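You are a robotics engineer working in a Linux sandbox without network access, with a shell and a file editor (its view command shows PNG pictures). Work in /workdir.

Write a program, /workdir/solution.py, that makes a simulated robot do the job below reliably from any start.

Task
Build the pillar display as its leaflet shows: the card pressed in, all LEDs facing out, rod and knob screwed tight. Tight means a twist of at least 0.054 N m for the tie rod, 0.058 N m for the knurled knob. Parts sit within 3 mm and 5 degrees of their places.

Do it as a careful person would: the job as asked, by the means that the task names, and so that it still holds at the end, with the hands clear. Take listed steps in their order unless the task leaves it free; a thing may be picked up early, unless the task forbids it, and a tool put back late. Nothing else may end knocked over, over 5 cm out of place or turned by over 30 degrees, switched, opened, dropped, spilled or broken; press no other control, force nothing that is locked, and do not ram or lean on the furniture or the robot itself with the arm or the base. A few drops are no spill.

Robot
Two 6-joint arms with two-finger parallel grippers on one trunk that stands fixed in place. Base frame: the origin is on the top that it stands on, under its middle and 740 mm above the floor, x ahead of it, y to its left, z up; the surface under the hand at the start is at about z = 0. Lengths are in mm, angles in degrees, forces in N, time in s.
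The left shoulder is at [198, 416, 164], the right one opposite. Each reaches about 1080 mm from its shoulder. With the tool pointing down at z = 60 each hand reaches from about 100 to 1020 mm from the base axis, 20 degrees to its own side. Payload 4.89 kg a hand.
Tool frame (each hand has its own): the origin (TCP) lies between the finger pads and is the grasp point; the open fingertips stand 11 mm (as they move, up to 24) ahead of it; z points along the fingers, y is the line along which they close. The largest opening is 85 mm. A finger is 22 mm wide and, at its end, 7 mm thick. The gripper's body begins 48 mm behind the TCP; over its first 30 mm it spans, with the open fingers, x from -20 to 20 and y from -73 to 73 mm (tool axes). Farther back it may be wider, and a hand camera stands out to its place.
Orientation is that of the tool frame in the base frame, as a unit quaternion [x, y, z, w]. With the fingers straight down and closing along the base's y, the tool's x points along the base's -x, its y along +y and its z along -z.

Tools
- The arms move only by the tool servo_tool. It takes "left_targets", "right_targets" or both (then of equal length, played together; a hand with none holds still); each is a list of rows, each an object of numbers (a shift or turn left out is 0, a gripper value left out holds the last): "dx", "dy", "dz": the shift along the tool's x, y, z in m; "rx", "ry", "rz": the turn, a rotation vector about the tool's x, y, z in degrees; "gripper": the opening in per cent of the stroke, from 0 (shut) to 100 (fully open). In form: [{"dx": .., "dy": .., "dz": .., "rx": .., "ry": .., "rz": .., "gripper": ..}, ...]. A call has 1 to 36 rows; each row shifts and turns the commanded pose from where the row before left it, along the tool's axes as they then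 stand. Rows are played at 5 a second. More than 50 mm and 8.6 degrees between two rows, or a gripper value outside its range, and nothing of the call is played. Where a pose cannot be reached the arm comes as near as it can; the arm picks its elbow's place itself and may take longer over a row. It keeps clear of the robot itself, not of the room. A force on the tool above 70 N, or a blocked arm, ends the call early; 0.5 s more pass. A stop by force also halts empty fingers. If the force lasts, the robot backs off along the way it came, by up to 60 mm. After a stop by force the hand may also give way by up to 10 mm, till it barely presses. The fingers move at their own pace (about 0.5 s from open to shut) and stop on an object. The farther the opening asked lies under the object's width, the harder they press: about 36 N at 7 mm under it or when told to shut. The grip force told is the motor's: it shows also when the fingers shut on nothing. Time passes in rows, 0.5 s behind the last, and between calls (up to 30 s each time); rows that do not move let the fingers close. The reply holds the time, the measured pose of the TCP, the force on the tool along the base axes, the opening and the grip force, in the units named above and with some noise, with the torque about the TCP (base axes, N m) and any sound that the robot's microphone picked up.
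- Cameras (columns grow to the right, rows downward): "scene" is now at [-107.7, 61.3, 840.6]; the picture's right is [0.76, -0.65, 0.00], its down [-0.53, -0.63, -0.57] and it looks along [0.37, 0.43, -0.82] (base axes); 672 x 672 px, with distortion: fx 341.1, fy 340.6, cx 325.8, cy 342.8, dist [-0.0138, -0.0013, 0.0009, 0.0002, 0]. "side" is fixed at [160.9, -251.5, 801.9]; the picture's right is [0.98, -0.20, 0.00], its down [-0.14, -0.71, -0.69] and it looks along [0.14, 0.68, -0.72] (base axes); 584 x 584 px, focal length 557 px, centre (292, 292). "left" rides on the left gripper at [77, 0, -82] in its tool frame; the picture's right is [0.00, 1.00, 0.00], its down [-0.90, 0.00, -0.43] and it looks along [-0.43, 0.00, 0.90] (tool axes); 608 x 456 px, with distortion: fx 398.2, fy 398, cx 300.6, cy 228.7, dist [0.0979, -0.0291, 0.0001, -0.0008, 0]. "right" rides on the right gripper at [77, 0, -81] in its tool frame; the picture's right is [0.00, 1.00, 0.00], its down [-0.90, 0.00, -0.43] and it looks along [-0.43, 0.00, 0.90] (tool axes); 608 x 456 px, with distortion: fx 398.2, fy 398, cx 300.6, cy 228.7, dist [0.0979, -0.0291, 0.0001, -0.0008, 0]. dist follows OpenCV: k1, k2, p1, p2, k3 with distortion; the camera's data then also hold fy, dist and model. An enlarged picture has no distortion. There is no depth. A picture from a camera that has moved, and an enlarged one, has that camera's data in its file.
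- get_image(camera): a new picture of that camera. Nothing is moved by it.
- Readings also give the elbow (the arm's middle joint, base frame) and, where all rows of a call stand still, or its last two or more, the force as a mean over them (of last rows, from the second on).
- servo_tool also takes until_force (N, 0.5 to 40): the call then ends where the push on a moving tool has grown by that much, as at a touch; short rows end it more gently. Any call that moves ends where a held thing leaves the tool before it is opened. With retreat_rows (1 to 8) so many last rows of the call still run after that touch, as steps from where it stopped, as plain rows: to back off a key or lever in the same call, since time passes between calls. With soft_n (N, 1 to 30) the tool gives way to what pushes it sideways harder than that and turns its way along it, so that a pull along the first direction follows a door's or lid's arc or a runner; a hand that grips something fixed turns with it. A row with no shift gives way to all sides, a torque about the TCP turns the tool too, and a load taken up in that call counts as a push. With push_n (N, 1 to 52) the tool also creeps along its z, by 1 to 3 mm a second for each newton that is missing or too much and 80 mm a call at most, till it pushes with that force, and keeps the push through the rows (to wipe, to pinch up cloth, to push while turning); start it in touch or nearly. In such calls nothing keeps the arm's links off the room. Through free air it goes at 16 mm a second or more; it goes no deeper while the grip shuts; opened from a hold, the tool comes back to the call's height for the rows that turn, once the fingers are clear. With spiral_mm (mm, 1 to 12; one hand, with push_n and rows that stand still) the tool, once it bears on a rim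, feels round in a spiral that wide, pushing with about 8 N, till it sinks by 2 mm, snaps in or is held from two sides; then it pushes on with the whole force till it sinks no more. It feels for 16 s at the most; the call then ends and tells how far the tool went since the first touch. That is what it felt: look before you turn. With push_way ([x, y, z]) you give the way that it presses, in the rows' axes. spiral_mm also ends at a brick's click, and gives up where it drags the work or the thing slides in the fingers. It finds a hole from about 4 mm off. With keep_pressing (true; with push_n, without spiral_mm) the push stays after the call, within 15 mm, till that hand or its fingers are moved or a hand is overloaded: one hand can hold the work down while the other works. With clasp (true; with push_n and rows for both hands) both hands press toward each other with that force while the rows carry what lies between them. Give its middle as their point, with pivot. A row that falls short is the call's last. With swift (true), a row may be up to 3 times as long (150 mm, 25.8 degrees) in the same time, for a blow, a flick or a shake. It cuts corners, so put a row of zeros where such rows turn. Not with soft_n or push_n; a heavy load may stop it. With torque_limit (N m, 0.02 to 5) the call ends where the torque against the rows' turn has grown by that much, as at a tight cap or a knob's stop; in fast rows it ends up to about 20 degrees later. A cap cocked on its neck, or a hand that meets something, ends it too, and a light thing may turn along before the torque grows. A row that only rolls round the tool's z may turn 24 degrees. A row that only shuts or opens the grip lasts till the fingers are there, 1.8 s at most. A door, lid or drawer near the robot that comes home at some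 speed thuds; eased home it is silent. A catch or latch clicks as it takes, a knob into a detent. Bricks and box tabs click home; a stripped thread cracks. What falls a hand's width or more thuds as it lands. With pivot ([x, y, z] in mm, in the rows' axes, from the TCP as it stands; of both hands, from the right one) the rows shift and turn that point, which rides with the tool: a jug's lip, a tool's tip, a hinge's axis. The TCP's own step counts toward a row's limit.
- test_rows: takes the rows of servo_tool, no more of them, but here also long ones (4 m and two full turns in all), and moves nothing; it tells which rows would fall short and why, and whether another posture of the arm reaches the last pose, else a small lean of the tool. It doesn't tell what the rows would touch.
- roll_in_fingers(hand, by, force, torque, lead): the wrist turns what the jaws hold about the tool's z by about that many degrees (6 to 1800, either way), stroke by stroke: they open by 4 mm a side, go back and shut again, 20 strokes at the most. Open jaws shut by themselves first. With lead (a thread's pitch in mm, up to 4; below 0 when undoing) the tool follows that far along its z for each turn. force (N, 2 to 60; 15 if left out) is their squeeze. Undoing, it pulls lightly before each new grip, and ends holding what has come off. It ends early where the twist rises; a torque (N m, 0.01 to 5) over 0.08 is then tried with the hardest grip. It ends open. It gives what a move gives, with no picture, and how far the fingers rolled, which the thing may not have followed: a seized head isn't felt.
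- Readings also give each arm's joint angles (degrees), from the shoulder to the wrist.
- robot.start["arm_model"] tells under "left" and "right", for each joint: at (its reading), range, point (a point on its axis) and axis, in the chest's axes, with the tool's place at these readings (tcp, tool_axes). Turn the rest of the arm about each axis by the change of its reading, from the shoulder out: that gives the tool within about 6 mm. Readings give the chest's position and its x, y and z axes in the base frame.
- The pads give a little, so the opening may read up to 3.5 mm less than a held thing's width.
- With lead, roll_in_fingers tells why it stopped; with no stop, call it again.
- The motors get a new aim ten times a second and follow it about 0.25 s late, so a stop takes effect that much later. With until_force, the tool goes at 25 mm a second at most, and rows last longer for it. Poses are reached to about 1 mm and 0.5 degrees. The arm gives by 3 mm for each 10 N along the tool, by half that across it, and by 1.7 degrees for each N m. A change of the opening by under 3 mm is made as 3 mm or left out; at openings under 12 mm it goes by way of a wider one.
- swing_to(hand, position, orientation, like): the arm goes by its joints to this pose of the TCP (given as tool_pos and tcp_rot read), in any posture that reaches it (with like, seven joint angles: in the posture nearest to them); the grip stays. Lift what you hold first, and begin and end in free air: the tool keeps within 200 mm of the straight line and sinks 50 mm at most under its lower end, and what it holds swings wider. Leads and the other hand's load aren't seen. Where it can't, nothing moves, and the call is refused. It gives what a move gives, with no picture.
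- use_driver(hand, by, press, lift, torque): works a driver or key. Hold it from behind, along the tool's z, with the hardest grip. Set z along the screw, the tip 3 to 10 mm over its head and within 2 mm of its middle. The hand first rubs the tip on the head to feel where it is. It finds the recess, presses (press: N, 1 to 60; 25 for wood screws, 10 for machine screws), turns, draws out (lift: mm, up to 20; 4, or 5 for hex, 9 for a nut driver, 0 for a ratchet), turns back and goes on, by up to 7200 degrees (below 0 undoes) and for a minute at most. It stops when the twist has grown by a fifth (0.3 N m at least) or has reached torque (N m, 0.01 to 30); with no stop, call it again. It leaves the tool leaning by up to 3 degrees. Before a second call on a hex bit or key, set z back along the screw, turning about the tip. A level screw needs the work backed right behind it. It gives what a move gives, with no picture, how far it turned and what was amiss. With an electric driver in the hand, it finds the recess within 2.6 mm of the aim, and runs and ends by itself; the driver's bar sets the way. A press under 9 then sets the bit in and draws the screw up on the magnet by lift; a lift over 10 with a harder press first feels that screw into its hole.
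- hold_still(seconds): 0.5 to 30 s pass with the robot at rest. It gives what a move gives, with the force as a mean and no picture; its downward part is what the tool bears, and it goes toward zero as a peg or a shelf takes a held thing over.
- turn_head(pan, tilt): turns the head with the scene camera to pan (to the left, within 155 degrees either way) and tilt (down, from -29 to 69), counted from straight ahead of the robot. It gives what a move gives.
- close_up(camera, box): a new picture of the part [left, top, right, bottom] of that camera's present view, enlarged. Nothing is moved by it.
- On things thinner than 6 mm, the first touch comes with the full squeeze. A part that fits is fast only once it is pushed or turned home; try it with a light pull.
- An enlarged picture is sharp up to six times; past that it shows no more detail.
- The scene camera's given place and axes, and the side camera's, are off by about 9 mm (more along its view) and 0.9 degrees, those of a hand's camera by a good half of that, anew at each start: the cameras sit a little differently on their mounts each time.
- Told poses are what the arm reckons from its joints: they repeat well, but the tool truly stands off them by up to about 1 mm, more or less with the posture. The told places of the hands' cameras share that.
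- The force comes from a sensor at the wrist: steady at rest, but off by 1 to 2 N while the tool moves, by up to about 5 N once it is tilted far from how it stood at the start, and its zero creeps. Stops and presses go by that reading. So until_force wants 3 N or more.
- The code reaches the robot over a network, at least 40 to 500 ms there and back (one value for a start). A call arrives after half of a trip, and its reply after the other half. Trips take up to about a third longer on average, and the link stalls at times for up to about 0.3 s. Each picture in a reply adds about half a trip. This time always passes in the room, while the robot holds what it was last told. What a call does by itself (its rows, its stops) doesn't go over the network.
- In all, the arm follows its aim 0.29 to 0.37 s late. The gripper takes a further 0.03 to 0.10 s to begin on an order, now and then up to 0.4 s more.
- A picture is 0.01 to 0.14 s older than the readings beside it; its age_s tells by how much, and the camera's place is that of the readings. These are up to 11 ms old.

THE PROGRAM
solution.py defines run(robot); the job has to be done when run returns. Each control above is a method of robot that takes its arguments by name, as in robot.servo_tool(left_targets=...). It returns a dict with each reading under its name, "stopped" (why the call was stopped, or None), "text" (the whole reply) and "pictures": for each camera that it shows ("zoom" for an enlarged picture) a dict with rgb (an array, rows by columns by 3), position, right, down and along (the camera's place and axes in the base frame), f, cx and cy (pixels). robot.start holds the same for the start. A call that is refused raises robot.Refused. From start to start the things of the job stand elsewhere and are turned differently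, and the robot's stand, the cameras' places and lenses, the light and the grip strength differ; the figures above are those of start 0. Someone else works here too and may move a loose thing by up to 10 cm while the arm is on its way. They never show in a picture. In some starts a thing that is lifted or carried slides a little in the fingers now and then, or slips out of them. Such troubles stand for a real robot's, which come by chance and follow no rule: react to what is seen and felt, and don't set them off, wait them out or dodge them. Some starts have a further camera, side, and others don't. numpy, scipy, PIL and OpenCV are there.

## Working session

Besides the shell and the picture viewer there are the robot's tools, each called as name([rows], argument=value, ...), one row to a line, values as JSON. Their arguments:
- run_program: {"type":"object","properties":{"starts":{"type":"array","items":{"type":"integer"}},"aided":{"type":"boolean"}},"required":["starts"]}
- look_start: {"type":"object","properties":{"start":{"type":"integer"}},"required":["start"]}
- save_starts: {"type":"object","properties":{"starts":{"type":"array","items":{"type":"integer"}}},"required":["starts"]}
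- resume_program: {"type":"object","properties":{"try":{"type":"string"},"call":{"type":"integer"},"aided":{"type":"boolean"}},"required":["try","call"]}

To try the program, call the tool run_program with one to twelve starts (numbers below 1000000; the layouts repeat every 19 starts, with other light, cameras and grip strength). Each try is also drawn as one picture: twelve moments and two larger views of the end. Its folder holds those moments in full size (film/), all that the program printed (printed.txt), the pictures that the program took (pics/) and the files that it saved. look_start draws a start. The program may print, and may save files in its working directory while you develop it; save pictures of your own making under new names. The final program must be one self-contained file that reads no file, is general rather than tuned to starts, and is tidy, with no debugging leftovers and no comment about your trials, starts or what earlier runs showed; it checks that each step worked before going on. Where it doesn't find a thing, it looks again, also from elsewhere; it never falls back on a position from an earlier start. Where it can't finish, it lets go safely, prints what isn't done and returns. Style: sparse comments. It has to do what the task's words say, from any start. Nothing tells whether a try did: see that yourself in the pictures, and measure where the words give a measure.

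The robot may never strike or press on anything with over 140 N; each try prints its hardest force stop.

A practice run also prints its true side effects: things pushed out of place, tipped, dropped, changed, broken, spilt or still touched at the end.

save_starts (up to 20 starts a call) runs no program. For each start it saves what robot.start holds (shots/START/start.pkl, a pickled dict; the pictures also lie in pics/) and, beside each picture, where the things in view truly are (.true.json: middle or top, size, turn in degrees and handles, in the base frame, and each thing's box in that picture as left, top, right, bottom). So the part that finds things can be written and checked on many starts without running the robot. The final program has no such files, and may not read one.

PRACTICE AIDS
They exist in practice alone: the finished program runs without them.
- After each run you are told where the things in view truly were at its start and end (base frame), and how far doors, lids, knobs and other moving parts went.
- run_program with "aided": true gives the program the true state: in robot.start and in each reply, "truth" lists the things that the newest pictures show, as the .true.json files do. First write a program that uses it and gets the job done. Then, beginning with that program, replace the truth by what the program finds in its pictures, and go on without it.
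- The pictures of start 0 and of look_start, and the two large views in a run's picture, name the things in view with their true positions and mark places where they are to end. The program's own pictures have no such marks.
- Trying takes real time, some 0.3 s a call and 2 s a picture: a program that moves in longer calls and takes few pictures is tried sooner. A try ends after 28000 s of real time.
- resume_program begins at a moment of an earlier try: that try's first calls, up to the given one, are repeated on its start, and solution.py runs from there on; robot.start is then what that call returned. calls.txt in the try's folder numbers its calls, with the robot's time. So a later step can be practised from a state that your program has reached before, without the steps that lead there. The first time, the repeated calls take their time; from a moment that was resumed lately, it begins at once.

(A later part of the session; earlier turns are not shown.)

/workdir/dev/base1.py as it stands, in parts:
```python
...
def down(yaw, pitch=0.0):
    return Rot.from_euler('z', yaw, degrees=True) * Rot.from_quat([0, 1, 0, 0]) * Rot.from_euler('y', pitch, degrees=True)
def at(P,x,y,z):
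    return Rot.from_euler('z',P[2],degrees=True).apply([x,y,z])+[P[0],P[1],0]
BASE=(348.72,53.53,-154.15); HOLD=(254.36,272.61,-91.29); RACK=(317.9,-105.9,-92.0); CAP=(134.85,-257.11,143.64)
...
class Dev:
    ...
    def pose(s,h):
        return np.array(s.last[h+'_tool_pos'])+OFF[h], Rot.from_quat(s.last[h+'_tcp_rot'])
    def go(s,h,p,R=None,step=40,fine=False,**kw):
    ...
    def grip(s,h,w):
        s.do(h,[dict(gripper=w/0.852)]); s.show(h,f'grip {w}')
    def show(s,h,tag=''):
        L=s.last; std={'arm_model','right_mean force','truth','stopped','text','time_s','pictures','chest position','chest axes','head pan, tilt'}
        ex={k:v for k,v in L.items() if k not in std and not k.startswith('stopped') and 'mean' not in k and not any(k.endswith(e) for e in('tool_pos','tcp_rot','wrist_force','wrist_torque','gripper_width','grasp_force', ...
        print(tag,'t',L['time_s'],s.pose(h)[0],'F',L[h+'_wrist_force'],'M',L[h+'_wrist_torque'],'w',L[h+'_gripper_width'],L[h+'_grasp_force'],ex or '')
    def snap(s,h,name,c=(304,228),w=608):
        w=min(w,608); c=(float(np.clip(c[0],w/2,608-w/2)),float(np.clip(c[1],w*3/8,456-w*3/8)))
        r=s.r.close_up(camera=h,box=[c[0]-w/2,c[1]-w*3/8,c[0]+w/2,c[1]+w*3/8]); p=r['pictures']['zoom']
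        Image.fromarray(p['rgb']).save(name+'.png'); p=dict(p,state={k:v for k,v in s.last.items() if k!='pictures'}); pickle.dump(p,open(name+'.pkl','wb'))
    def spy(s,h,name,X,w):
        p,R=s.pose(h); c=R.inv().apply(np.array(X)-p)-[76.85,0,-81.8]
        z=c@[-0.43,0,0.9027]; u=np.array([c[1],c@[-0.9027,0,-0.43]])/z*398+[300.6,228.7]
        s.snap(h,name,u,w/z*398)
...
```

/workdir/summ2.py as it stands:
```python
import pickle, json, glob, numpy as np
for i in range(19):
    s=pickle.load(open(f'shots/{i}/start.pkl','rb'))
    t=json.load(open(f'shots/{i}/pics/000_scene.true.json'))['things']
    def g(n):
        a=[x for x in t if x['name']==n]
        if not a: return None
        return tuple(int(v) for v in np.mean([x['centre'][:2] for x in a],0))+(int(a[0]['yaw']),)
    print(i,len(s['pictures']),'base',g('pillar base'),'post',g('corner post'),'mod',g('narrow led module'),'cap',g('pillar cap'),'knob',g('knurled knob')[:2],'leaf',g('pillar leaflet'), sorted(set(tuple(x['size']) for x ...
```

```bash
cd /workdir && ls && ls dev runs runs/015_start4 runs/015_start4/pics | head -100 && cat dev/base1.py && cat solution.py | tail -80
```

```text
dev
pics
runs
shots
solution.py
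start0
summ.py
summ2.py
dev:
base0.py
base1.py
he4.npy
m1.py
m2.py
m3.py
m4.py
meas.py
mont.py
t.py

runs:
002_start4
003_start4
004_start4
005_start4
006_start4
007_start4
008_start4
009_start4
010_start4
011_start4
012_start4
013_start4
014_start4
015_start4

runs/015_start4:
calls.txt
cap_pre.pkl
cap_pre.png
cap_spy.pkl
cap_spy.png
film
film.png
mod_over.pkl
mod_over.png
mod_over180.pkl
mod_over180.png
mod_over270.pkl
mod_over270.png
mod_over90.pkl
mod_over90.png
mod_spy3.pkl
mod_spy3.png
pics
printed.txt
solution.py
top.pkl
top.png

runs/015_start4/pics:
235_zoom.json
235_zoom.png
254_zoom.json
254_zoom.png
256_zoom.json
256_zoom.png
273_zoom.json
273_zoom.png
291_zoom.json
291_zoom.png
298_zoom.json
298_zoom.png
305_zoom.json
305_zoom.png
313_zoom.json
313_zoom.png
import numpy as np, pickle, math
from scipy.spatial.transform import Rotation as Rot
from PIL import Image
np.set_printoptions(precision=2,suppress=True,linewidth=170)
def down(yaw, pitch=0.0):
    return Rot.from_euler('z', yaw, degrees=True) * Rot.from_quat([0, 1, 0, 0]) * Rot.from_euler('y', pitch, degrees=True)
def at(P,x,y,z):
    return Rot.from_euler('z',P[2],degrees=True).apply([x,y,z])+[P[0],P[1],0]
BASE=(348.72,53.53,-154.15); HOLD=(254.36,272.61,-91.29); RACK=(317.9,-105.9,-92.0); CAP=(134.85,-257.11,143.64)
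OFF={'left':np.array([0.25,-0.62,0]),'right':np.zeros(3)}
class Dev:
    def __init__(s, robot):
        s.r=robot; s.last=robot.start; s.shots=[]
        if 'left_tool_pos' not in s.last: s.last=robot.hold_still(seconds=0.5)
    def pose(s,h):
        return np.array(s.last[h+'_tool_pos'])+OFF[h], Rot.from_quat(s.last[h+'_tcp_rot'])
    def go(s,h,p,R=None,step=40,fine=False,**kw):
        p0,R0=s.pose(h); p=np.array(p,float); R=R0 if R is None else R
        rv=(R0.inv()*R).as_rotvec()
        n=max(1,int(math.ceil(max(np.linalg.norm(p-p0)/step,np.degrees(np.linalg.norm(rv))/8))))
        rows=[];Rc=R0
        for i in range(n):
            d=Rc.inv().apply((p-p0)/n)/1000; w=np.degrees(rv/n)
            rows.append(dict(dx=d[0],dy=d[1],dz=d[2],rx=w[0],ry=w[1],rz=w[2]))
            Rc=Rc*Rot.from_rotvec(rv/n)
        s.do(h,rows+[{}],**kw)
        if fine: s.go(h,p,R); print('  err',s.pose(h)[0]-p,np.degrees((s.pose(h)[1]*R.inv()).as_rotvec()))
    def do(s,h,rows,**kw):
        s.last=s.r.servo_tool(**{h+'_targets':rows},**kw)
        if s.last['stopped']: print('STOP',s.last['stopped'][:70])
    def grip(s,h,w):
        s.do(h,[dict(gripper=w/0.852)]); s.show(h,f'grip {w}')
    def show(s,h,tag=''):
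        L=s.last; std={'arm_model','right_mean force','truth','stopped','text','time_s','pictures','chest position','chest axes','head pan, tilt'}
        ex={k:v for k,v in L.items() if k not in std and not k.startswith('stopped') and 'mean' not in k and not any(k.endswith(e) for e in('tool_pos','tcp_rot','wrist_force','wrist_torque','gripper_width','grasp_force','joint angles','elbow',"tool's z of"))}
        print(tag,'t',L['time_s'],s.pose(h)[0],'F',L[h+'_wrist_force'],'M',L[h+'_wrist_torque'],'w',L[h+'_gripper_width'],L[h+'_grasp_force'],ex or '')
    def snap(s,h,name,c=(304,228),w=608):
        w=min(w,608); c=(float(np.clip(c[0],w/2,608-w/2)),float(np.clip(c[1],w*3/8,456-w*3/8)))
        r=s.r.close_up(camera=h,box=[c[0]-w/2,c[1]-w*3/8,c[0]+w/2,c[1]+w*3/8]); p=r['pictures']['zoom']
        Image.fromarray(p['rgb']).save(name+'.png'); p=dict(p,state={k:v for k,v in s.last.items() if k!='pictures'}); pickle.dump(p,open(name+'.pkl','wb'))
    def spy(s,h,name,X,w):
        p,R=s.pose(h); c=R.inv().apply(np.array(X)-p)-[76.85,0,-81.8]
        z=c@[-0.43,0,0.9027]; u=np.array([c[1],c@[-0.9027,0,-0.43]])/z*398+[300.6,228.7]
        s.snap(h,name,u,w/z*398)
SPY=([380,-260,300],Rot.from_euler('z',90,degrees=True)*down(0,-45))
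import numpy as np, pickle, math
from scipy.spatial.transform import Rotation as Rot
from PIL import Image
np.set_printoptions(precision=2,suppress=True,linewidth=170)
def down(yaw, pitch=0.0):
    return Rot.from_euler('z', yaw, degrees=True) * Rot.from_quat([0, 1, 0, 0]) * Rot.from_euler('y', pitch, degrees=True)
def at(P,x,y,z):
    return Rot.from_euler('z',P[2],degrees=True).apply([x,y,z])+[P[0],P[1],0]
BASE=(348.72,53.53,-154.15); HOLD=(254.36,272.61,-91.29); RACK=(317.9,-105.9,-92.0); CAP=(134.85,-257.11,143.64)
OFF={'left':np.array([0.25,-0.62,0]),'right':np.zeros(3)}
class Dev:
    def __init__(s, robot):
        s.r=robot; s.last=robot.start; s.shots=[]
        if 'left_tool_pos' not in s.last: s.last=robot.hold_still(seconds=0.5)
    def pose(s,h):
        return np.array(s.last[h+'_tool_pos'])+OFF[h], Rot.from_quat(s.last[h+'_tcp_rot'])
    def go(s,h,p,R=None,step=40,fine=False,**kw):
        p0,R0=s.pose(h); p=np.array(p,float); R=R0 if R is None else R
        rv=(R0.inv()*R).as_rotvec()
        n=max(1,int(math.ceil(max(np.linalg.norm(p-p0)/step,np.degrees(np.linalg.norm(rv))/8))))
        rows=[];Rc=R0
        for i in range(n):
            d=Rc.inv().apply((p-p0)/n)/1000; w=np.degrees(rv/n)
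            rows.append(dict(dx=d[0],dy=d[1],dz=d[2],rx=w[0],ry=w[1],rz=w[2]))
            Rc=Rc*Rot.from_rotvec(rv/n)
        s.do(h,rows+[{}],**kw)
        if fine: s.go(h,p,R); print('  err',s.pose(h)[0]-p,np.degrees((s.pose(h)[1]*R.inv()).as_rotvec()))
    def do(s,h,rows,**kw):
        s.last=s.r.servo_tool(**{h+'_targets':rows},**kw)
        if s.last['stopped']: print('STOP',s.last['stopped'][:70])
    def grip(s,h,w):
        s.do(h,[dict(gripper=w/0.852)]); s.show(h,f'grip {w}')
    def show(s,h,tag=''):
        L=s.last; std={'arm_model','right_mean force','truth','stopped','text','time_s','pictures','chest position','chest axes','head pan, tilt'}
        ex={k:v for k,v in L.items() if k not in std and not k.startswith('stopped') and 'mean' not in k and not any(k.endswith(e) for e in('tool_pos','tcp_rot','wrist_force','wrist_torque','gripper_width','grasp_force','joint angles','elbow',"tool's z of"))}
        print(tag,'t',L['time_s'],s.pose(h)[0],'F',L[h+'_wrist_force'],'M',L[h+'_wrist_torque'],'w',L[h+'_gripper_width'],L[h+'_grasp_force'],ex or '')
    def snap(s,h,name,c=(304,228),w=608):
        w=min(w,608); c=(float(np.clip(c[0],w/2,608-w/2)),float(np.clip(c[1],w*3/8,456-w*3/8)))
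        r=s.r.close_up(camera=h,box=[c[0]-w/2,c[1]-w*3/8,c[0]+w/2,c[1]+w*3/8]); p=r['pictures']['zoom']
        Image.fromarray(p['rgb']).save(name+'.png'); p=dict(p,state={k:v for k,v in s.last.items() if k!='pictures'}); pickle.dump(p,open(name+'.pkl','wb'))
    def spy(s,h,name,X,w):
        p,R=s.pose(h); c=R.inv().apply(np.array(X)-p)-[76.85,0,-81.8]
        z=c@[-0.43,0,0.9027]; u=np.array([c[1],c@[-0.9027,0,-0.43]])/z*398+[300.6,228.7]
        s.snap(h,name,u,w/z*398)
SPY=([380,-260,300],Rot.from_euler('z',90,degrees=True)*down(0,-45))
def run(robot):
    d=Dev(robot); h='left'
    B=BASE
    d.go(h,at(B,0,-37.5,330),down(B[2])); d.go(h,at(B,0,-37.5,284),down(B[2]),fine=True); d.snap(h,'mod_over',(290,230),300)
    d.go(h,at(B,0,-37.5,169),step=5,until_force=6); d.show(h,'in')
    d.grip(h,19); d.go(h,d.pose(h)[0]+[0,0,110]); d.grip(h,30)
    for ry,side,tilt in ((-27,90,-22),(-81,180,-22),(81,270,-22)):
        off=-6
        def tcp(P,z): return at(P,off,0,z-12)-down(P[2],tilt).apply([0,0,12])
        M=(*at(RACK,0,ry,0)[:2],RACK[2]); Bs=(B[0],B[1],B[2]+side); T=(*at(Bs,0,-37.5,0)[:2],Bs[2])
        d.go(h,tcp(M,260),down(-60,tilt)); d.go(h,tcp(M,200),down(M[2],tilt)); d.go(h,tcp(M,170),down(M[2],tilt),fine=True); d.go(h,tcp(M,124),step=15); d.grip(h,0)
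        d.go(h,tcp(M,160),step=10); d.go(h,tcp(M,330))
        d.go(h,tcp(T,330),down(T[2]/2-45,tilt)); d.go(h,tcp(T,330),down(T[2],tilt)); d.go(h,tcp(T,282),down(T[2],tilt),fine=True); d.snap(h,f'mod_over{side}',(290,230),400)
        d.go(h,tcp(T,148),step=5,until_force=6); d.show(h,f'in {tcp(T,154)}')
        if side==90: d.spy('right','mod_spy3',at(B,0,0,170),160)
        d.grip(h,19); d.go(h,d.pose(h)[0]+[0,0,110]); d.grip(h,30)
    d.go(h,at(B,0,0,300),down(0)); d.snap(h,'top',(290,170),300)
    d.go('right',[480,-330,320],down(0))
    d.go('right',[330,-520,320],down(-20))
    yaw=CAP[2]-180
    d.grip(h,50);d.go(h,at(CAP,0,0,250),down(yaw)); d.go(h,at(CAP,0,0,100),down(yaw),fine=True); d.snap(h,'cap_pre',(290,260),500)
    d.go(h,at(CAP,0,0,36),step=15); d.grip(h,0); d.go(h,at(CAP,0,0,60),step=10); d.show(h); d.go(h,[230,-150,300])
    d.go(h,[380,-20,350],down(-90,-75)); d.go('right',[380,-330,250],Rot.from_euler('z',90,degrees=True)*down(0,-65)); d.spy('right','cap_spy',[380,-45,345],190)
```

```bash
cd /workdir && cat dev/meas.py && cat dev/mont.py && python3 summ2.py
```

```text
"""offline measuring helpers"""
import numpy as np, cv2, pickle, json
from scipy.spatial.transform import Rotation as Rot
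from scipy.optimize import least_squares
from PIL import Image
def load(png):
    p=json.load(open(png[:-4]+'.json')); p['rgb']=np.array(Image.open(png).convert('RGB')); return p
def cam(p,he):
    R=np.array([p['right'],p['down'],p['along']],float).T
    R=Rot.from_matrix(R).as_matrix()
    return R@Rot.from_rotvec(np.radians(he[3:6])).as_matrix(), np.array(p['position'])+R@he[:3]
def proj(p,he,X):
    R,t=cam(p,he); c=(X-t)@R
    return c[...,:2]/c[...,2:]*p['f']+[p['cx'],p['cy']]
def back(p,he,uv,z):
    R,t=cam(p,he); uv=np.atleast_2d(uv).astype(float)
    d=np.c_[(uv-[p['cx'],p['cy']])/p['f'],np.ones(len(uv))]@R.T
    return t+d*((z-t[2])/d[:,2])[:,None]
def rect(x0,x1,y0,y1,z):
    c=np.array([[x0,y0,z],[x1,y0,z],[x1,y1,z],[x0,y1,z]],float)
    return [(c[i],c[(i+1)%4]) for i in range(4)]
def circ(r,z,n=16,x=0,y=0):
    a=np.arange(n+1)*2*np.pi/n; c=np.c_[x+r*np.cos(a),y+r*np.sin(a),z+0*a]
    return [(c[i],c[i+1]) for i in range(n)]
def place(E,x,y,yaw,z=0):
    return np.array(E)@Rot.from_euler('z',yaw,degrees=True).as_matrix().T+[x,y,z]
def draw(p,he,E,s=2,col=(255,255,0),gain=1.5,img=None):
    im=cv2.resize(np.clip(p['rgb']*gain,0,255).astype(np.uint8),None,fx=s,fy=s,interpolation=cv2.INTER_CUBIC) if img is None else img
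    for a,b in (proj(p,he,np.array(E))+0.5)*s-0.5:
        cv2.line(im,tuple((a*16).astype(int)),tuple((b*16).astype(int)),col,1,cv2.LINE_AA,4)
    return im
def samples(E,k):
    E=np.array(E); f=(np.arange(k)+0.5)/k*0.8+0.1
    P=E[:,None,0]+(E[:,None,1]-E[:,None,0])*f[None,:,None]
    T=np.repeat((E[:,1]-E[:,0])[:,None],k,1)
    return P.reshape(-1,3),T.reshape(-1,3)
def find(p,he,P,T,rng,thr=2.0,near=False):
    im=cv2.GaussianBlur(p['rgb'].astype(np.float32),(0,0),0.7)
    u=proj(p,he,P); t=proj(p,he,P+T*1e-3)-u; t/=np.linalg.norm(t,axis=1)[:,None]; n=np.c_[-t[:,1],t[:,0]]
    s=np.arange(-rng-1,rng+1.01,0.5); a=np.arange(-3,4)
    g=(u[:,None,None]+n[:,None,None]*s[None,:,None,None]+t[:,None,None]*a[None,None,:,None]).astype(np.float32)
    pr=cv2.remap(im,g[...,0].reshape(len(P),-1),g[...,1].reshape(len(P),-1),cv2.INTER_CUBIC).reshape(len(P),len(s),len(a),3).mean(2)
    G=np.linalg.norm(pr[:,2:]-pr[:,:-2],axis=2); s=s[1:-1]
    pk=(G[:,1:-1]>=G[:,:-2])&(G[:,1:-1]>G[:,2:])&(G[:,1:-1]>thr)
    sc=np.where(pk,(1/(1+np.abs(s[1:-1])) if near else G[:,1:-1]),0); i=sc.argmax(1)+1; r=np.arange(len(P))
    ok=(sc.max(1)>0)&(u[:,0]>5)&(u[:,1]>5)&(u[:,0]<im.shape[1]-5)&(u[:,1]<im.shape[0]-5)
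    d=s[i]+0.25*(G[r,i-1]-G[r,i+1])/(G[r,i-1]-2*G[r,i]+G[r,i+1]-1e-9)
    return u+n*d[:,None],n,ok
def fit(views,model,x0,sched,k=5,prior=None):
    """model(x,i)->(he,E)"""
    x=np.array(x0,float)
    for rng,near in sched:
        obs=[]
        for i,p in enumerate(views):
            he,E=model(x,i); obs.append(find(p,he,*samples(E,k),rng,near=near))
        def res(x):
            o=[]
            for i,(p,(q,n,ok)) in enumerate(zip(views,obs)):
                he,E=model(x,i); o.append(((proj(p,he,samples(E,k)[0])-q)*n).sum(1)[ok])
            if prior is not None: o.append(prior(x))
            return np.concatenate(o)
        r=least_squares(res,x,loss='cauchy',f_scale=max(0.3,rng/6)); x=r.x
    print('n',len(r.fun),'median |r|',np.median(np.abs(r.fun)))
    return x
def peaks(p,he,a,b,side,pose=(0,0,0),thr=6,step=0.05):
    """gradient peaks along a->b (object frame), averaged over +-side"""
    a,b,side=map(lambda v:np.array(v,float),(a,b,side)); L=np.linalg.norm(b-a); t=np.arange(0,L,step)
    P=a+(b-a)/L*t[:,None,None]+side*np.linspace(-1,1,21)[None,:,None]
    u=proj(p,he,place(P,*pose)).astype(np.float32); im=cv2.remap(p['rgb'].astype(np.float32),u[...,0],u[...,1],cv2.INTER_CUBIC).mean(1)
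    from scipy.ndimage import gaussian_filter1d as gf
    d=gf(im,2,axis=0,order=1)/step; g=np.linalg.norm(d,axis=1)/1.73; k=np.argmax(np.abs(b-a))
    return ' '.join(f"{(a+(b-a)/L*t[i])[k]:.2f}({int(g[i]*np.sign(d[i].sum()))})" for i in range(1,len(t)-1) if g[i]>thr and g[i]>=g[i-1] and g[i]>g[i+1])
import sys
from PIL import Image, ImageDraw
import os
def mont(files,out,cols=2,scale=1.0,rot=False,label=True):
    ims=[Image.open(f).convert('RGB') if isinstance(f,str) else f for f in files]
    if rot: ims=[i.rotate(180) for i in ims]
    w=int(max(i.width for i in ims)*scale);h=int(max(i.height for i in ims)*scale)
    W=Image.new('RGB',(w*cols,h*((len(ims)+cols-1)//cols)))
    for j,im in enumerate(ims):
        im=im.resize((int(im.width*scale),int(im.height*scale)),Image.LANCZOS)
        if label and isinstance(files[j],str): ImageDraw.Draw(im).text((3,3),os.path.basename(files[j]),fill=(255,255,0))
        W.paste(im,((j%cols)*w,(j//cols)*h))
    W.save(out)
if __name__=='__main__':
    a=sys.argv[1:]
    mont(a[4:],a[0],int(a[1]),float(a[2]),a[3]=='r')
0 4 base (269, 458, 47) post (311, 685, -74) mod (370, 300, -90) cap (218, 150, -179) knob (321, 165) leaf None False 
1 4 base (257, -7, -76) post (214, 241, -70) mod (323, -226, -88) cap (208, -375, -81) knob (120, -109) leaf (562, 93, -87) False 
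2 4 base (356, -71, 153) post (352, 192, -102) mod (389, -243, -99) cap (489, -412, 26) knob (169, -167) leaf (627, -54, -90) False 
3 4 base (235, 230, 69) post (425, 355, -92) mod (380, 3, -84) cap (157, -116, 13) knob (361, -285) leaf (611, 151, -89) False 
4 4 base (349, 54, -154) post (255, 300, -91) mod (318, -105, -92) cap (135, -257, 144) knob (178, -4) leaf (570, 154, -88) False 
5 4 base (338, -77, 38) post (376, 186, -102) mod (370, -250, -90) cap (207, -405, -78) knob (444, -373) leaf (620, -38, -92) False 
6 4 base (347, 459, -54) post (371, 708, -115) mod (324, 283, -92) cap (362, 136, 34) knob (562, 204) leaf (618, 461, -88) False 
7 4 base (418, -95, 78) post (327, 201, -76) mod (299, -254, -82) cap (261, -435, 17) knob (181, -73) leaf (620, -73, -90) False 
8 4 base (234, 650, 174) post (379, 788, -86) mod (310, 409, -78) cap (376, 207, -122) knob (509, 434) leaf None False 
9 4 base (384, 127, 53) post (368, 405, -106) mod (403, -75, -92) cap (213, -157, -178) knob (217, 0) leaf (624, 140, -90) False 
10 4 base (300, 470, -92) post (311, 734, -91) mod (318, 278, -94) cap (343, 129, -83) knob (416, 445) leaf None False {'magnet foot'}
11 4 base (299, 527, 90) post (321, 722, -93) mod (312, 370, -98) cap (97, 219, -119) knob (405, 491) leaf (575, 575, -90) False 
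12 4 base (404, 484, 161) post (356, 716, -85) mod (336, 299, -94) cap (558, 236, -104) knob (227, 392) leaf (625, 555, -90) False {'magnet foot'}
13 4 base (210, 121, -27) post (427, 277, -89) mod (384, -69, -87) cap (197, -219, -175) knob (454, 117) leaf (622, 137, -91) False 
14 4 base (218, 65, -93) post (234, 299, -77) mod (205, -110, -64) cap (174, -307, 175) knob (364, -294) leaf (475, 24, -97) False 
15 4 base (246, 572, -99) post (405, 684, -72) mod (285, 382, -76) cap (408, 227, -96) knob (471, 500) leaf None False {'magnet foot'}
16 4 base (252, -52, 79) post (314, 159, -130) mod (285, -225, -104) cap (414, -379, -179) knob (371, -75) leaf (536, 0, -89) False 
17 4 base (229, 222, -39) post (448, 279, -101) mod (281, 45, -84) cap (449, -213, -63) knob (234, -83) leaf (624, 140, -90) False 
18 4 base (390, 468, 73) post (445, 708, -106) mod (334, 297, -93) cap (374, 116, 78) knob (222, 97) leaf (624, 490, -90) False {'magnet foot'}
```

```bash
cd /workdir && python3 dev/mont.py /tmp/m.png 3 0.7 n runs/015_start4/mod_over.png runs/015_start4/mod_over90.png runs/015_start4/mod_over180.png runs/015_start4/mod_spy3.png runs/015_start4/top.png runs/015_start4/cap_pre.png; cat runs/015_start4/printed.txt | cut -c1-260; tail -30 runs/015_start4/calls.txt | cut -c1-200
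```

```text
  err [-0.62  0.2  -0.1 ] [0.09 0.14 0.17]
in t 440.6 [332.15  86.88 168.7 ] F [0.0, -0.5, 0.5] M [0.07, 0.0, 0.02] w 0.0 21.5 
grip 19 t 441.8 [332.15  86.88 168.8 ] F [0.1, -0.5, 0.3] M [0.07, 0.02, 0.01] w 18.9 0.0 
grip 30 t 444.7 [331.45  87.08 278.8 ] F [-0.3, -0.3, 0.3] M [0.0, -0.05, 0.0] w 30.0 0.1 
  err [ 0.07 -0.75 -0.13] [ 0.24 -0.09  0.28]
grip 0 t 455.7 [291.15 -94.62 123.6 ] F [0.3, 0.1, 0.0] M [-0.01, 0.04, 0.0] w 13.3 28.6 
  err [ 0.55 -0.14 -0.23] [-0.13 -0.22  0.17]
STOP stopped in row 28 (left hand): the force on the tool changed by as muc
in [310.4   46.62 153.13] t 472.5 [310.75  47.58 153.6 ] F [-0.4, -0.3, -0.1] M [-0.05, 0.04, 0.04] w 12.7 28.6 
grip 19 t 474.3 [310.65  47.68 153.6 ] F [-0.1, -0.1, -0.6] M [0.0, -0.01, 0.03] w 19.2 0.1 
grip 30 t 477.2 [310.15  47.48 263.2 ] F [-0.7, -0.8, -0.7] M [0.06, -0.1, 0.05] w 30.0 0.0 
  err [ 0.63  0.26 -0.43] [ 0.14 -0.21  0.06]
grip 0 t 486.7 [237.55 -93.12 123.5 ] F [-0.3, 0.8, 0.4] M [-0.08, 0.06, 0.01] w 12.7 28.8 
  err [-0.48 -0.63  0.07] [ 0.   -0.11 -0.31]
STOP stopped in row 28 (left hand): the force on the tool changed by as muc
in [355.63  15.21 153.13] t 505.3 [357.05  14.88 153.6 ] F [-0.3, -1.8, 0.6] M [0.15, -0.06, 0.1] w 12.7 29.2 
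grip 19 t 506.6 [357.05  14.98 153.6 ] F [-0.5, -1.6, 0.4] M [0.16, -0.04, 0.1] w 19.2 0.0 
grip 30 t 509.4 [356.35  15.38 264.1 ] F [-0.8, -1.5, 0.2] M [0.15, -0.09, 0.07] w 30.0 0.1 
  err [ 0.63  0.32 -0.53] [-0.35 -0.03  0.11]
grip 0 t 520.1 [399.05 -98.32 123.7 ] F [0.4, 0.1, 0.0] M [0.0, 0.01, 0.02] w 13.3 28.7 
  err [-0.39 -0.46 -0.23] [ 0.4  0.1 -0.2]
STOP stopped in row 28 (left hand): the force on the tool changed by as muc
in [387.04  60.44 153.13] t 541.1 [387.45  59.88 153.8 ] F [-0.3, -0.6, 1.3] M [0.08, 0.01, -0.03] w 12.7 28.8 
grip 19 t 542.3 [387.45  59.88 153.8 ] F [-0.2, -1.3, 0.5] M [0.1, -0.01, -0.05] w 19.2 0.0 
grip 30 t 545.3 [387.35  59.98 263.5 ] F [-0.4, -0.9, 0.8] M [0.04, -0.06, -0.06] w 30.0 0.0 
grip 50 t 557.2 [349.15  53.78 300.7 ] F [0.0, -1.0, 0.4] M [0.1, 0.0, 0.0] w 50.1 0.1 
  err [ 52.2   74.69 160.2 ] [ 0.33 -0.11  8.82]
grip 0 t 564.6 [ 186.95 -182.72  259.4 ] F [-0.4, -0.4, 0.1] M [0.04, -0.04, 0.0] w 0.0 15.9 
 t 565.6 [ 186.95 -182.72  259.4 ] F [-0.2, -0.4, 0.2] M [0.03, -0.01, 0.0] w 0.0 15.8 {'left hand out of reach, approached as far as the arm can': 'row 1 (row 1: the arm would meet the other arm; short by 10.0 mm and 0.0 degrees)'}
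239 517.1 s servo_tool
240 518.9 s servo_tool
241 520.1 s servo_tool
242 522.0 s servo_tool
243 524.0 s servo_tool
244 527.9 s servo_tool
245 531.5 s servo_tool
246 533.0 s servo_tool
247 534.2 s servo_tool
248 534.5 s close_up
249 541.1 s servo_tool
250 542.3 s servo_tool
251 544.0 s servo_tool
252 545.3 s servo_tool
253 549.4 s servo_tool
254 549.6 s close_up
255 553.5 s servo_tool
256 556.0 s servo_tool
257 557.2 s servo_tool
258 559.7 s servo_tool
259 560.8 s servo_tool
260 561.8 s servo_tool
261 562.0 s close_up
262 563.4 s servo_tool
263 564.6 s servo_tool
264 565.6 s servo_tool
265 567.0 s servo_tool
266 570.5 s servo_tool
267 574.7 s servo_tool
268 574.9 s close_up
```

View /tmp/m.png

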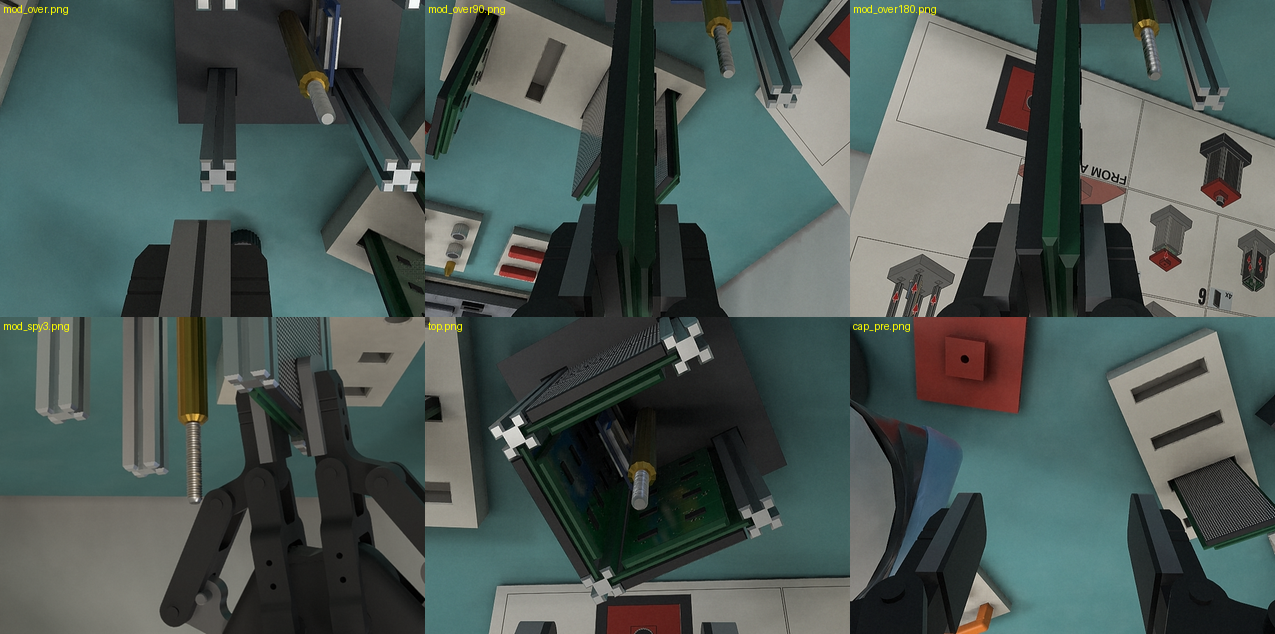

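View /workdir/start0/pics/000_scene.png

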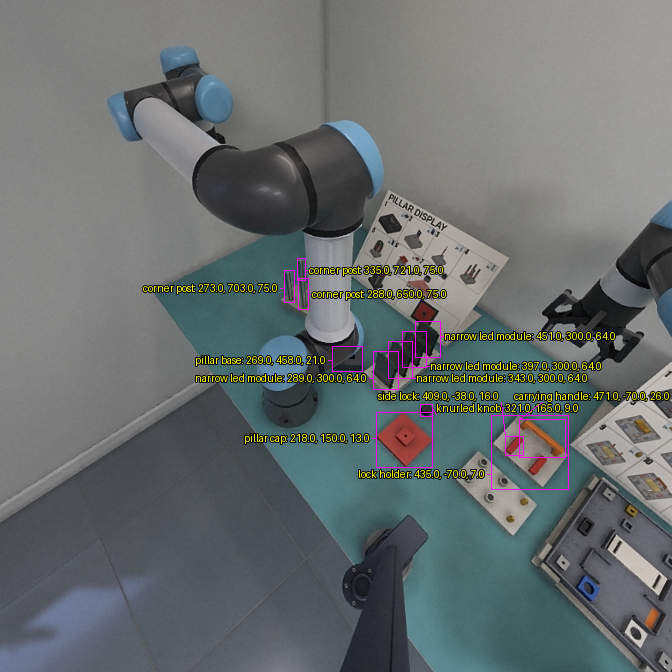

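```bash
cd /workdir && tail -12 runs/014_start4/calls.txt && tail -25 runs/014_start4/solution.py | cut -c1-250 && cp dev/base1.py solution.py && cat >> solution.py <<'EOF'
def run(robot):
    d=Dev(robot); h='left'
    B=BASE
    d.go('right',[480,-330,320],down(0))
    d.go('right',[400,-620,340],down(-40)); d.go('right',[200,-800,340],down(-80)); print(d.last['right_joint angles'])
    for ry,side,tilt in ((27,0,-22),):
        off=-6
        def tcp(P,z): return at(P,off,0,z-12)-down(P[2],tilt).apply([0,0,12])
        M=(*at(RACK,0,ry,0)[:2],RACK[2]); Bs=(B[0],B[1],B[2]+side); T=(*at(Bs,0,-37.5,0)[:2],Bs[2])
        d.go(h,tcp(M,260),down(-60,tilt)); d.go(h,tcp(M,200),down(M[2],tilt)); d.go(h,tcp(M,170),down(M[2],tilt),fine=True); d.go(h,tcp(M,124),step=15); d.grip(h,0)
        d.go(h,tcp(M,160),step=10); d.go(h,tcp(M,330))
        d.go(h,tcp(T,330),down(T[2]/2-45,tilt)); d.go(h,tcp(T,330),down(T[2],tilt)); d.go(h,tcp(T,282),down(T[2],tilt),fine=True)
        d.go(h,tcp(T,148),step=5,until_force=6); d.show(h,f'in {tcp(T,154)}')
        d.grip(h,19); d.go(h,d.pose(h)[0]+[0,0,110]); d.grip(h,30)
    d.go(h,at(B,0,0,300),down(-60))
    yaw=CAP[2]-180
    d.grip(h,50);d.go(h,at(CAP,0,0,250),down(yaw)); d.go(h,at(CAP,0,0,100),down(yaw),fine=True); d.show(h); d.snap(h,'cap_pre',(290,260),500)
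    d.go(h,at(CAP,0,0,36),step=15); d.grip(h,0); d.go(h,at(CAP,0,0,60),step=10); d.show(h); d.snap(h,'cap_hand'); d.go(h,[230,-150,300])
    d.go(h,[330,-20,400],down(-90,-75)); d.show(h)
    d.go('right',[380,-560,340],down(-20));d.go('right',[380,-460,340],down(40)); d.go('right',[330,-380,290],Rot.from_euler('z',90,degrees=True)*down(0,-70)); d.show('right'); d.spy('right','cap_spy',[330,-45,395],190); d.snap('right','cap_wide')
EOF
```

```text
182 411.1 s close_up
183 413.2 s servo_tool
184 414.5 s servo_tool
185 416.3 s servo_tool
186 418.3 s servo_tool
187 419.9 s servo_tool
188 420.2 s close_up
189 420.7 s close_up
190 424.4 s servo_tool
191 424.6 s close_up
192 429.9 s servo_tool
193 430.1 s close_up
    d.go(h,d.pose(h)[0]+[0,0,120]); d.grip(h,30)
    HOLD=(253.6,272.8,-91.3)
    for i,((hx,hy),(bx,by)) in enumerate(zip([(0,-32),(0,32),(-55,-32),(-55,32)],[(1,1),(-1,1),(1,-1),(-1,-1)])):
        yaw=HOLD[2]+90
        d.go(h,at(HOLD,hx,hy,260),down(yaw)); d.go(h,at(HOLD,hx,hy,190),down(yaw))
        if i==0: d.snap(h,'post_pre',(290,260),400)
        d.go(h,at(HOLD,hx,hy,141),down(yaw),step=15); d.grip(h,0)
        d.go(h,at(HOLD,hx,hy,175),step=10); d.show(h,'lifted'); d.go(h,at(HOLD,hx,hy,340))
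        yaw=BASE[2]+180
        d.go(h,at(BASE,37.5*bx,37.5*by,340),down(yaw))
        if i==0: d.spy('right','post_spy0',d.pose(h)[0]-[0,0,125],70)
        d.go(h,at(BASE,37.5*bx,37.5*by,180),down(yaw),fine=True)
        if i in(0,3): d.snap(h,f'post_over{i}',(290,230),300)
        d.go(h,at(BASE,37.5*bx,37.5*by,140),step=3,until_force=8); d.show(h,'in')
        d.do(h,[{},{}]); d.show(h)
        d.grip(h,30); d.go(h,d.pose(h)[0]+[0,0,110])
    d.snap(h,'posts',(290,230),500)
    d.go(h,at(BASE,0,0,290)+down(yaw).apply([-20,0,0]),down(yaw));d.snap(h,'posts2',(290,230),400)
    yaw=RACK[2]+90-90
    d.go(h,at(RACK,0,27,260),down(yaw)); d.go(h,at(RACK,0,27,180),down(yaw),fine=True); d.snap(h,'mod_pre',(290,260),400)
    d.go(h,at(RACK,0,27,126),down(yaw),step=15); d.grip(h,0)
    d.go(h,at(RACK,0,27,160),step=10); d.show(h,'lifted'); d.go(h,at(RACK,0,27,330))
    d.go(h,[420,-20,330],down(-90)); d.snap(h,'mod_hand',(290,260),400); d.spy('right','mod_spy0',[420,-20,270],180)
    d.go(h,[420,-20,330],down(0)); d.spy('right','mod_spy1',[420,-20,270],180)
    d.go(h,[420,-20,330],down(-180+20)); d.spy('right','mod_spy2',[420,-20,230],100)
```

resume_program(try="015_start4", call=254)

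```text
start 4: the program ran to its end; ended at 613 s after 36 calls; force stops 0; side effects: none; picture: runs/016_start4/film.png
truly, at the start (base frame, mm): pillar base middle [349.0, 54.0, 21.0], turned -154.0 degrees; corner post middle [224.0, 328.0, 75.0], turned -91.0 degrees; corner post middle [223.0, 273.0, 75.0], turned -91.0 degrees; corner post middle [288.0, 327.0, 75.0], turned -91.0 degrees; corner post middle [287.0, 272.0, 75.0], turned -91.0 degrees; narrow led module middle [237.0, -103.0, 64.0], turned -92.0 degrees; narrow led module middle [291.0, -105.0, 64.0], turned -92.0 degrees; narrow led module middle [345.0, -107.0, 64.0], turned -92.0 degrees; narrow led module middle [399.0, -108.0, 64.0], turned -92.0 degrees; pillar cap middle [135.0, -257.0, 13.0], turned 144.0 degrees; player card middle [286.0, 217.0, 34.0], turned -91.0 degrees; tie rod middle [219.0, 220.0, 83.0], turned -91.0 degrees; knurled knob middle [178.0, -4.0, 9.0], turned -139.0 degrees; pillar leaflet middle [570.0, 154.0, 133.0], turned -88.0 degrees; module holder middle [318.0, -106.0, 14.0], turned -92.0 degrees; post holder middle [255.0, 273.0, 14.0], turned -91.0 degrees
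truly, at the end (base frame, mm): pillar base middle [349.0, 54.0, 21.0], turned -154.0 degrees; corner post middle [297.0, 70.0, 85.0], turned -64.0 degrees; corner post middle [331.0, 3.0, 85.0], turned -64.0 degrees; corner post middle [367.0, 105.0, 85.0], turned -64.0 degrees; corner post middle [399.0, 36.0, 85.0], turned -64.0 degrees; narrow led module middle [366.0, 19.0, 94.0], turned 25.0 degrees; narrow led module middle [313.0, 36.0, 94.0], turned -64.0 degrees; narrow led module middle [317.0, 76.0, 184.0], turned -153.0 degrees; narrow led module middle [384.0, 70.0, 94.0], turned 115.0 degrees; pillar cap middle [135.0, -257.0, 13.0], turned 144.0 degrees; player card middle [356.0, 38.0, 65.0], turned 26.0 degrees; tie rod middle [349.0, 54.0, 105.0], turned -148.0 degrees; knurled knob middle [178.0, -4.0, 9.0], turned -139.0 degrees; side lock middle [359.0, -438.0, 16.0], turned -90.0 degrees; magnet foot middle [262.0, -414.0, 18.0], turned -90.0 degrees; carrying handle middle [421.0, -470.0, 26.0], turned -90.0 degrees
[-89.0, -14.9, 0.0, 103.8, 88.8, 90.2, -9.1]
  err [ 0.3  -0.07  0.07] [-0.1  -0.07  0.36]
grip 0 t 568.8 [345.85 -96.52 123.  ] F [-0.2, -0.7, 0.1] M [0.09, 0.0, 0.03] w 12.7 28.6 
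  err [ 0.44  0.03 -0.03] [ 0.   -0.23 -0.05]
STOP stopped in row 4 (left hand): the force on the tool changed by as much
in [341.81  91.85 153.13] t 581.0 [341.95  91.78 273.8 ] F [0.0, -0.6, 0.8] M [0.09, -0.01, -0.05] w 12.7 29.1 
grip 19 t 582.2 [341.95  91.88 273.8 ] F [-0.2, -0.3, 0.0] M [0.02, 0.0, -0.02] w 19.2 0.1 
grip 30 t 585.2 [341.85  91.88 383.3 ] F [0.1, -0.5, -0.5] M [0.07, 0.06, -0.05] w 30.0 0.0 
grip 50 t 590.0 [348.85  52.98 299.7 ] F [-0.3, -0.6, 0.1] M [0.06, -0.04, 0.0] w 50.1 0.0 
  err [ 46.5   66.99 161.1 ] [-0.11 -0.33 -4.97]
 t 594.6 [ 181.35 -190.12  261.1 ] F [-0.1, -0.4, 0.0] M [0.02, -0.02, 0.01] w 50.1 0.0 {'left hand out of reach, approached as far as the arm can': 'row 1 (row 1: the arm would meet the other arm; short by 36.0 mm and 1.0 degrees)'}
grip 0 t 597.6 [ 181.35 -190.82  259.1 ] F [-0.2, -0.1, 0.5] M [0.0, -0.02, 0.01] w 0.0 22.8 
 t 598.7 [ 181.35 -190.82  259.1 ] F [-0.4, 0.0, 0.3] M [-0.02, -0.05, 0.0] w 0.0 23.1 {'left hand out of reach, approached as far as the arm can': 'row 1 (row 1: the arm would meet the other arm; short by 10.0 mm and 0.0 degrees)'}
 t 603.8 [329.95 -20.22 400.3 ] F [-0.1, -1.3, -1.6] M [-0.13, 0.02, 0.05] w 0.0 23.2 
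 t 612.3 [ 330.3 -380.9  290.2] F [2.5, 1.3, 1.6] M [-0.22, 0.11, 0.35] w 85.2 0.0
```

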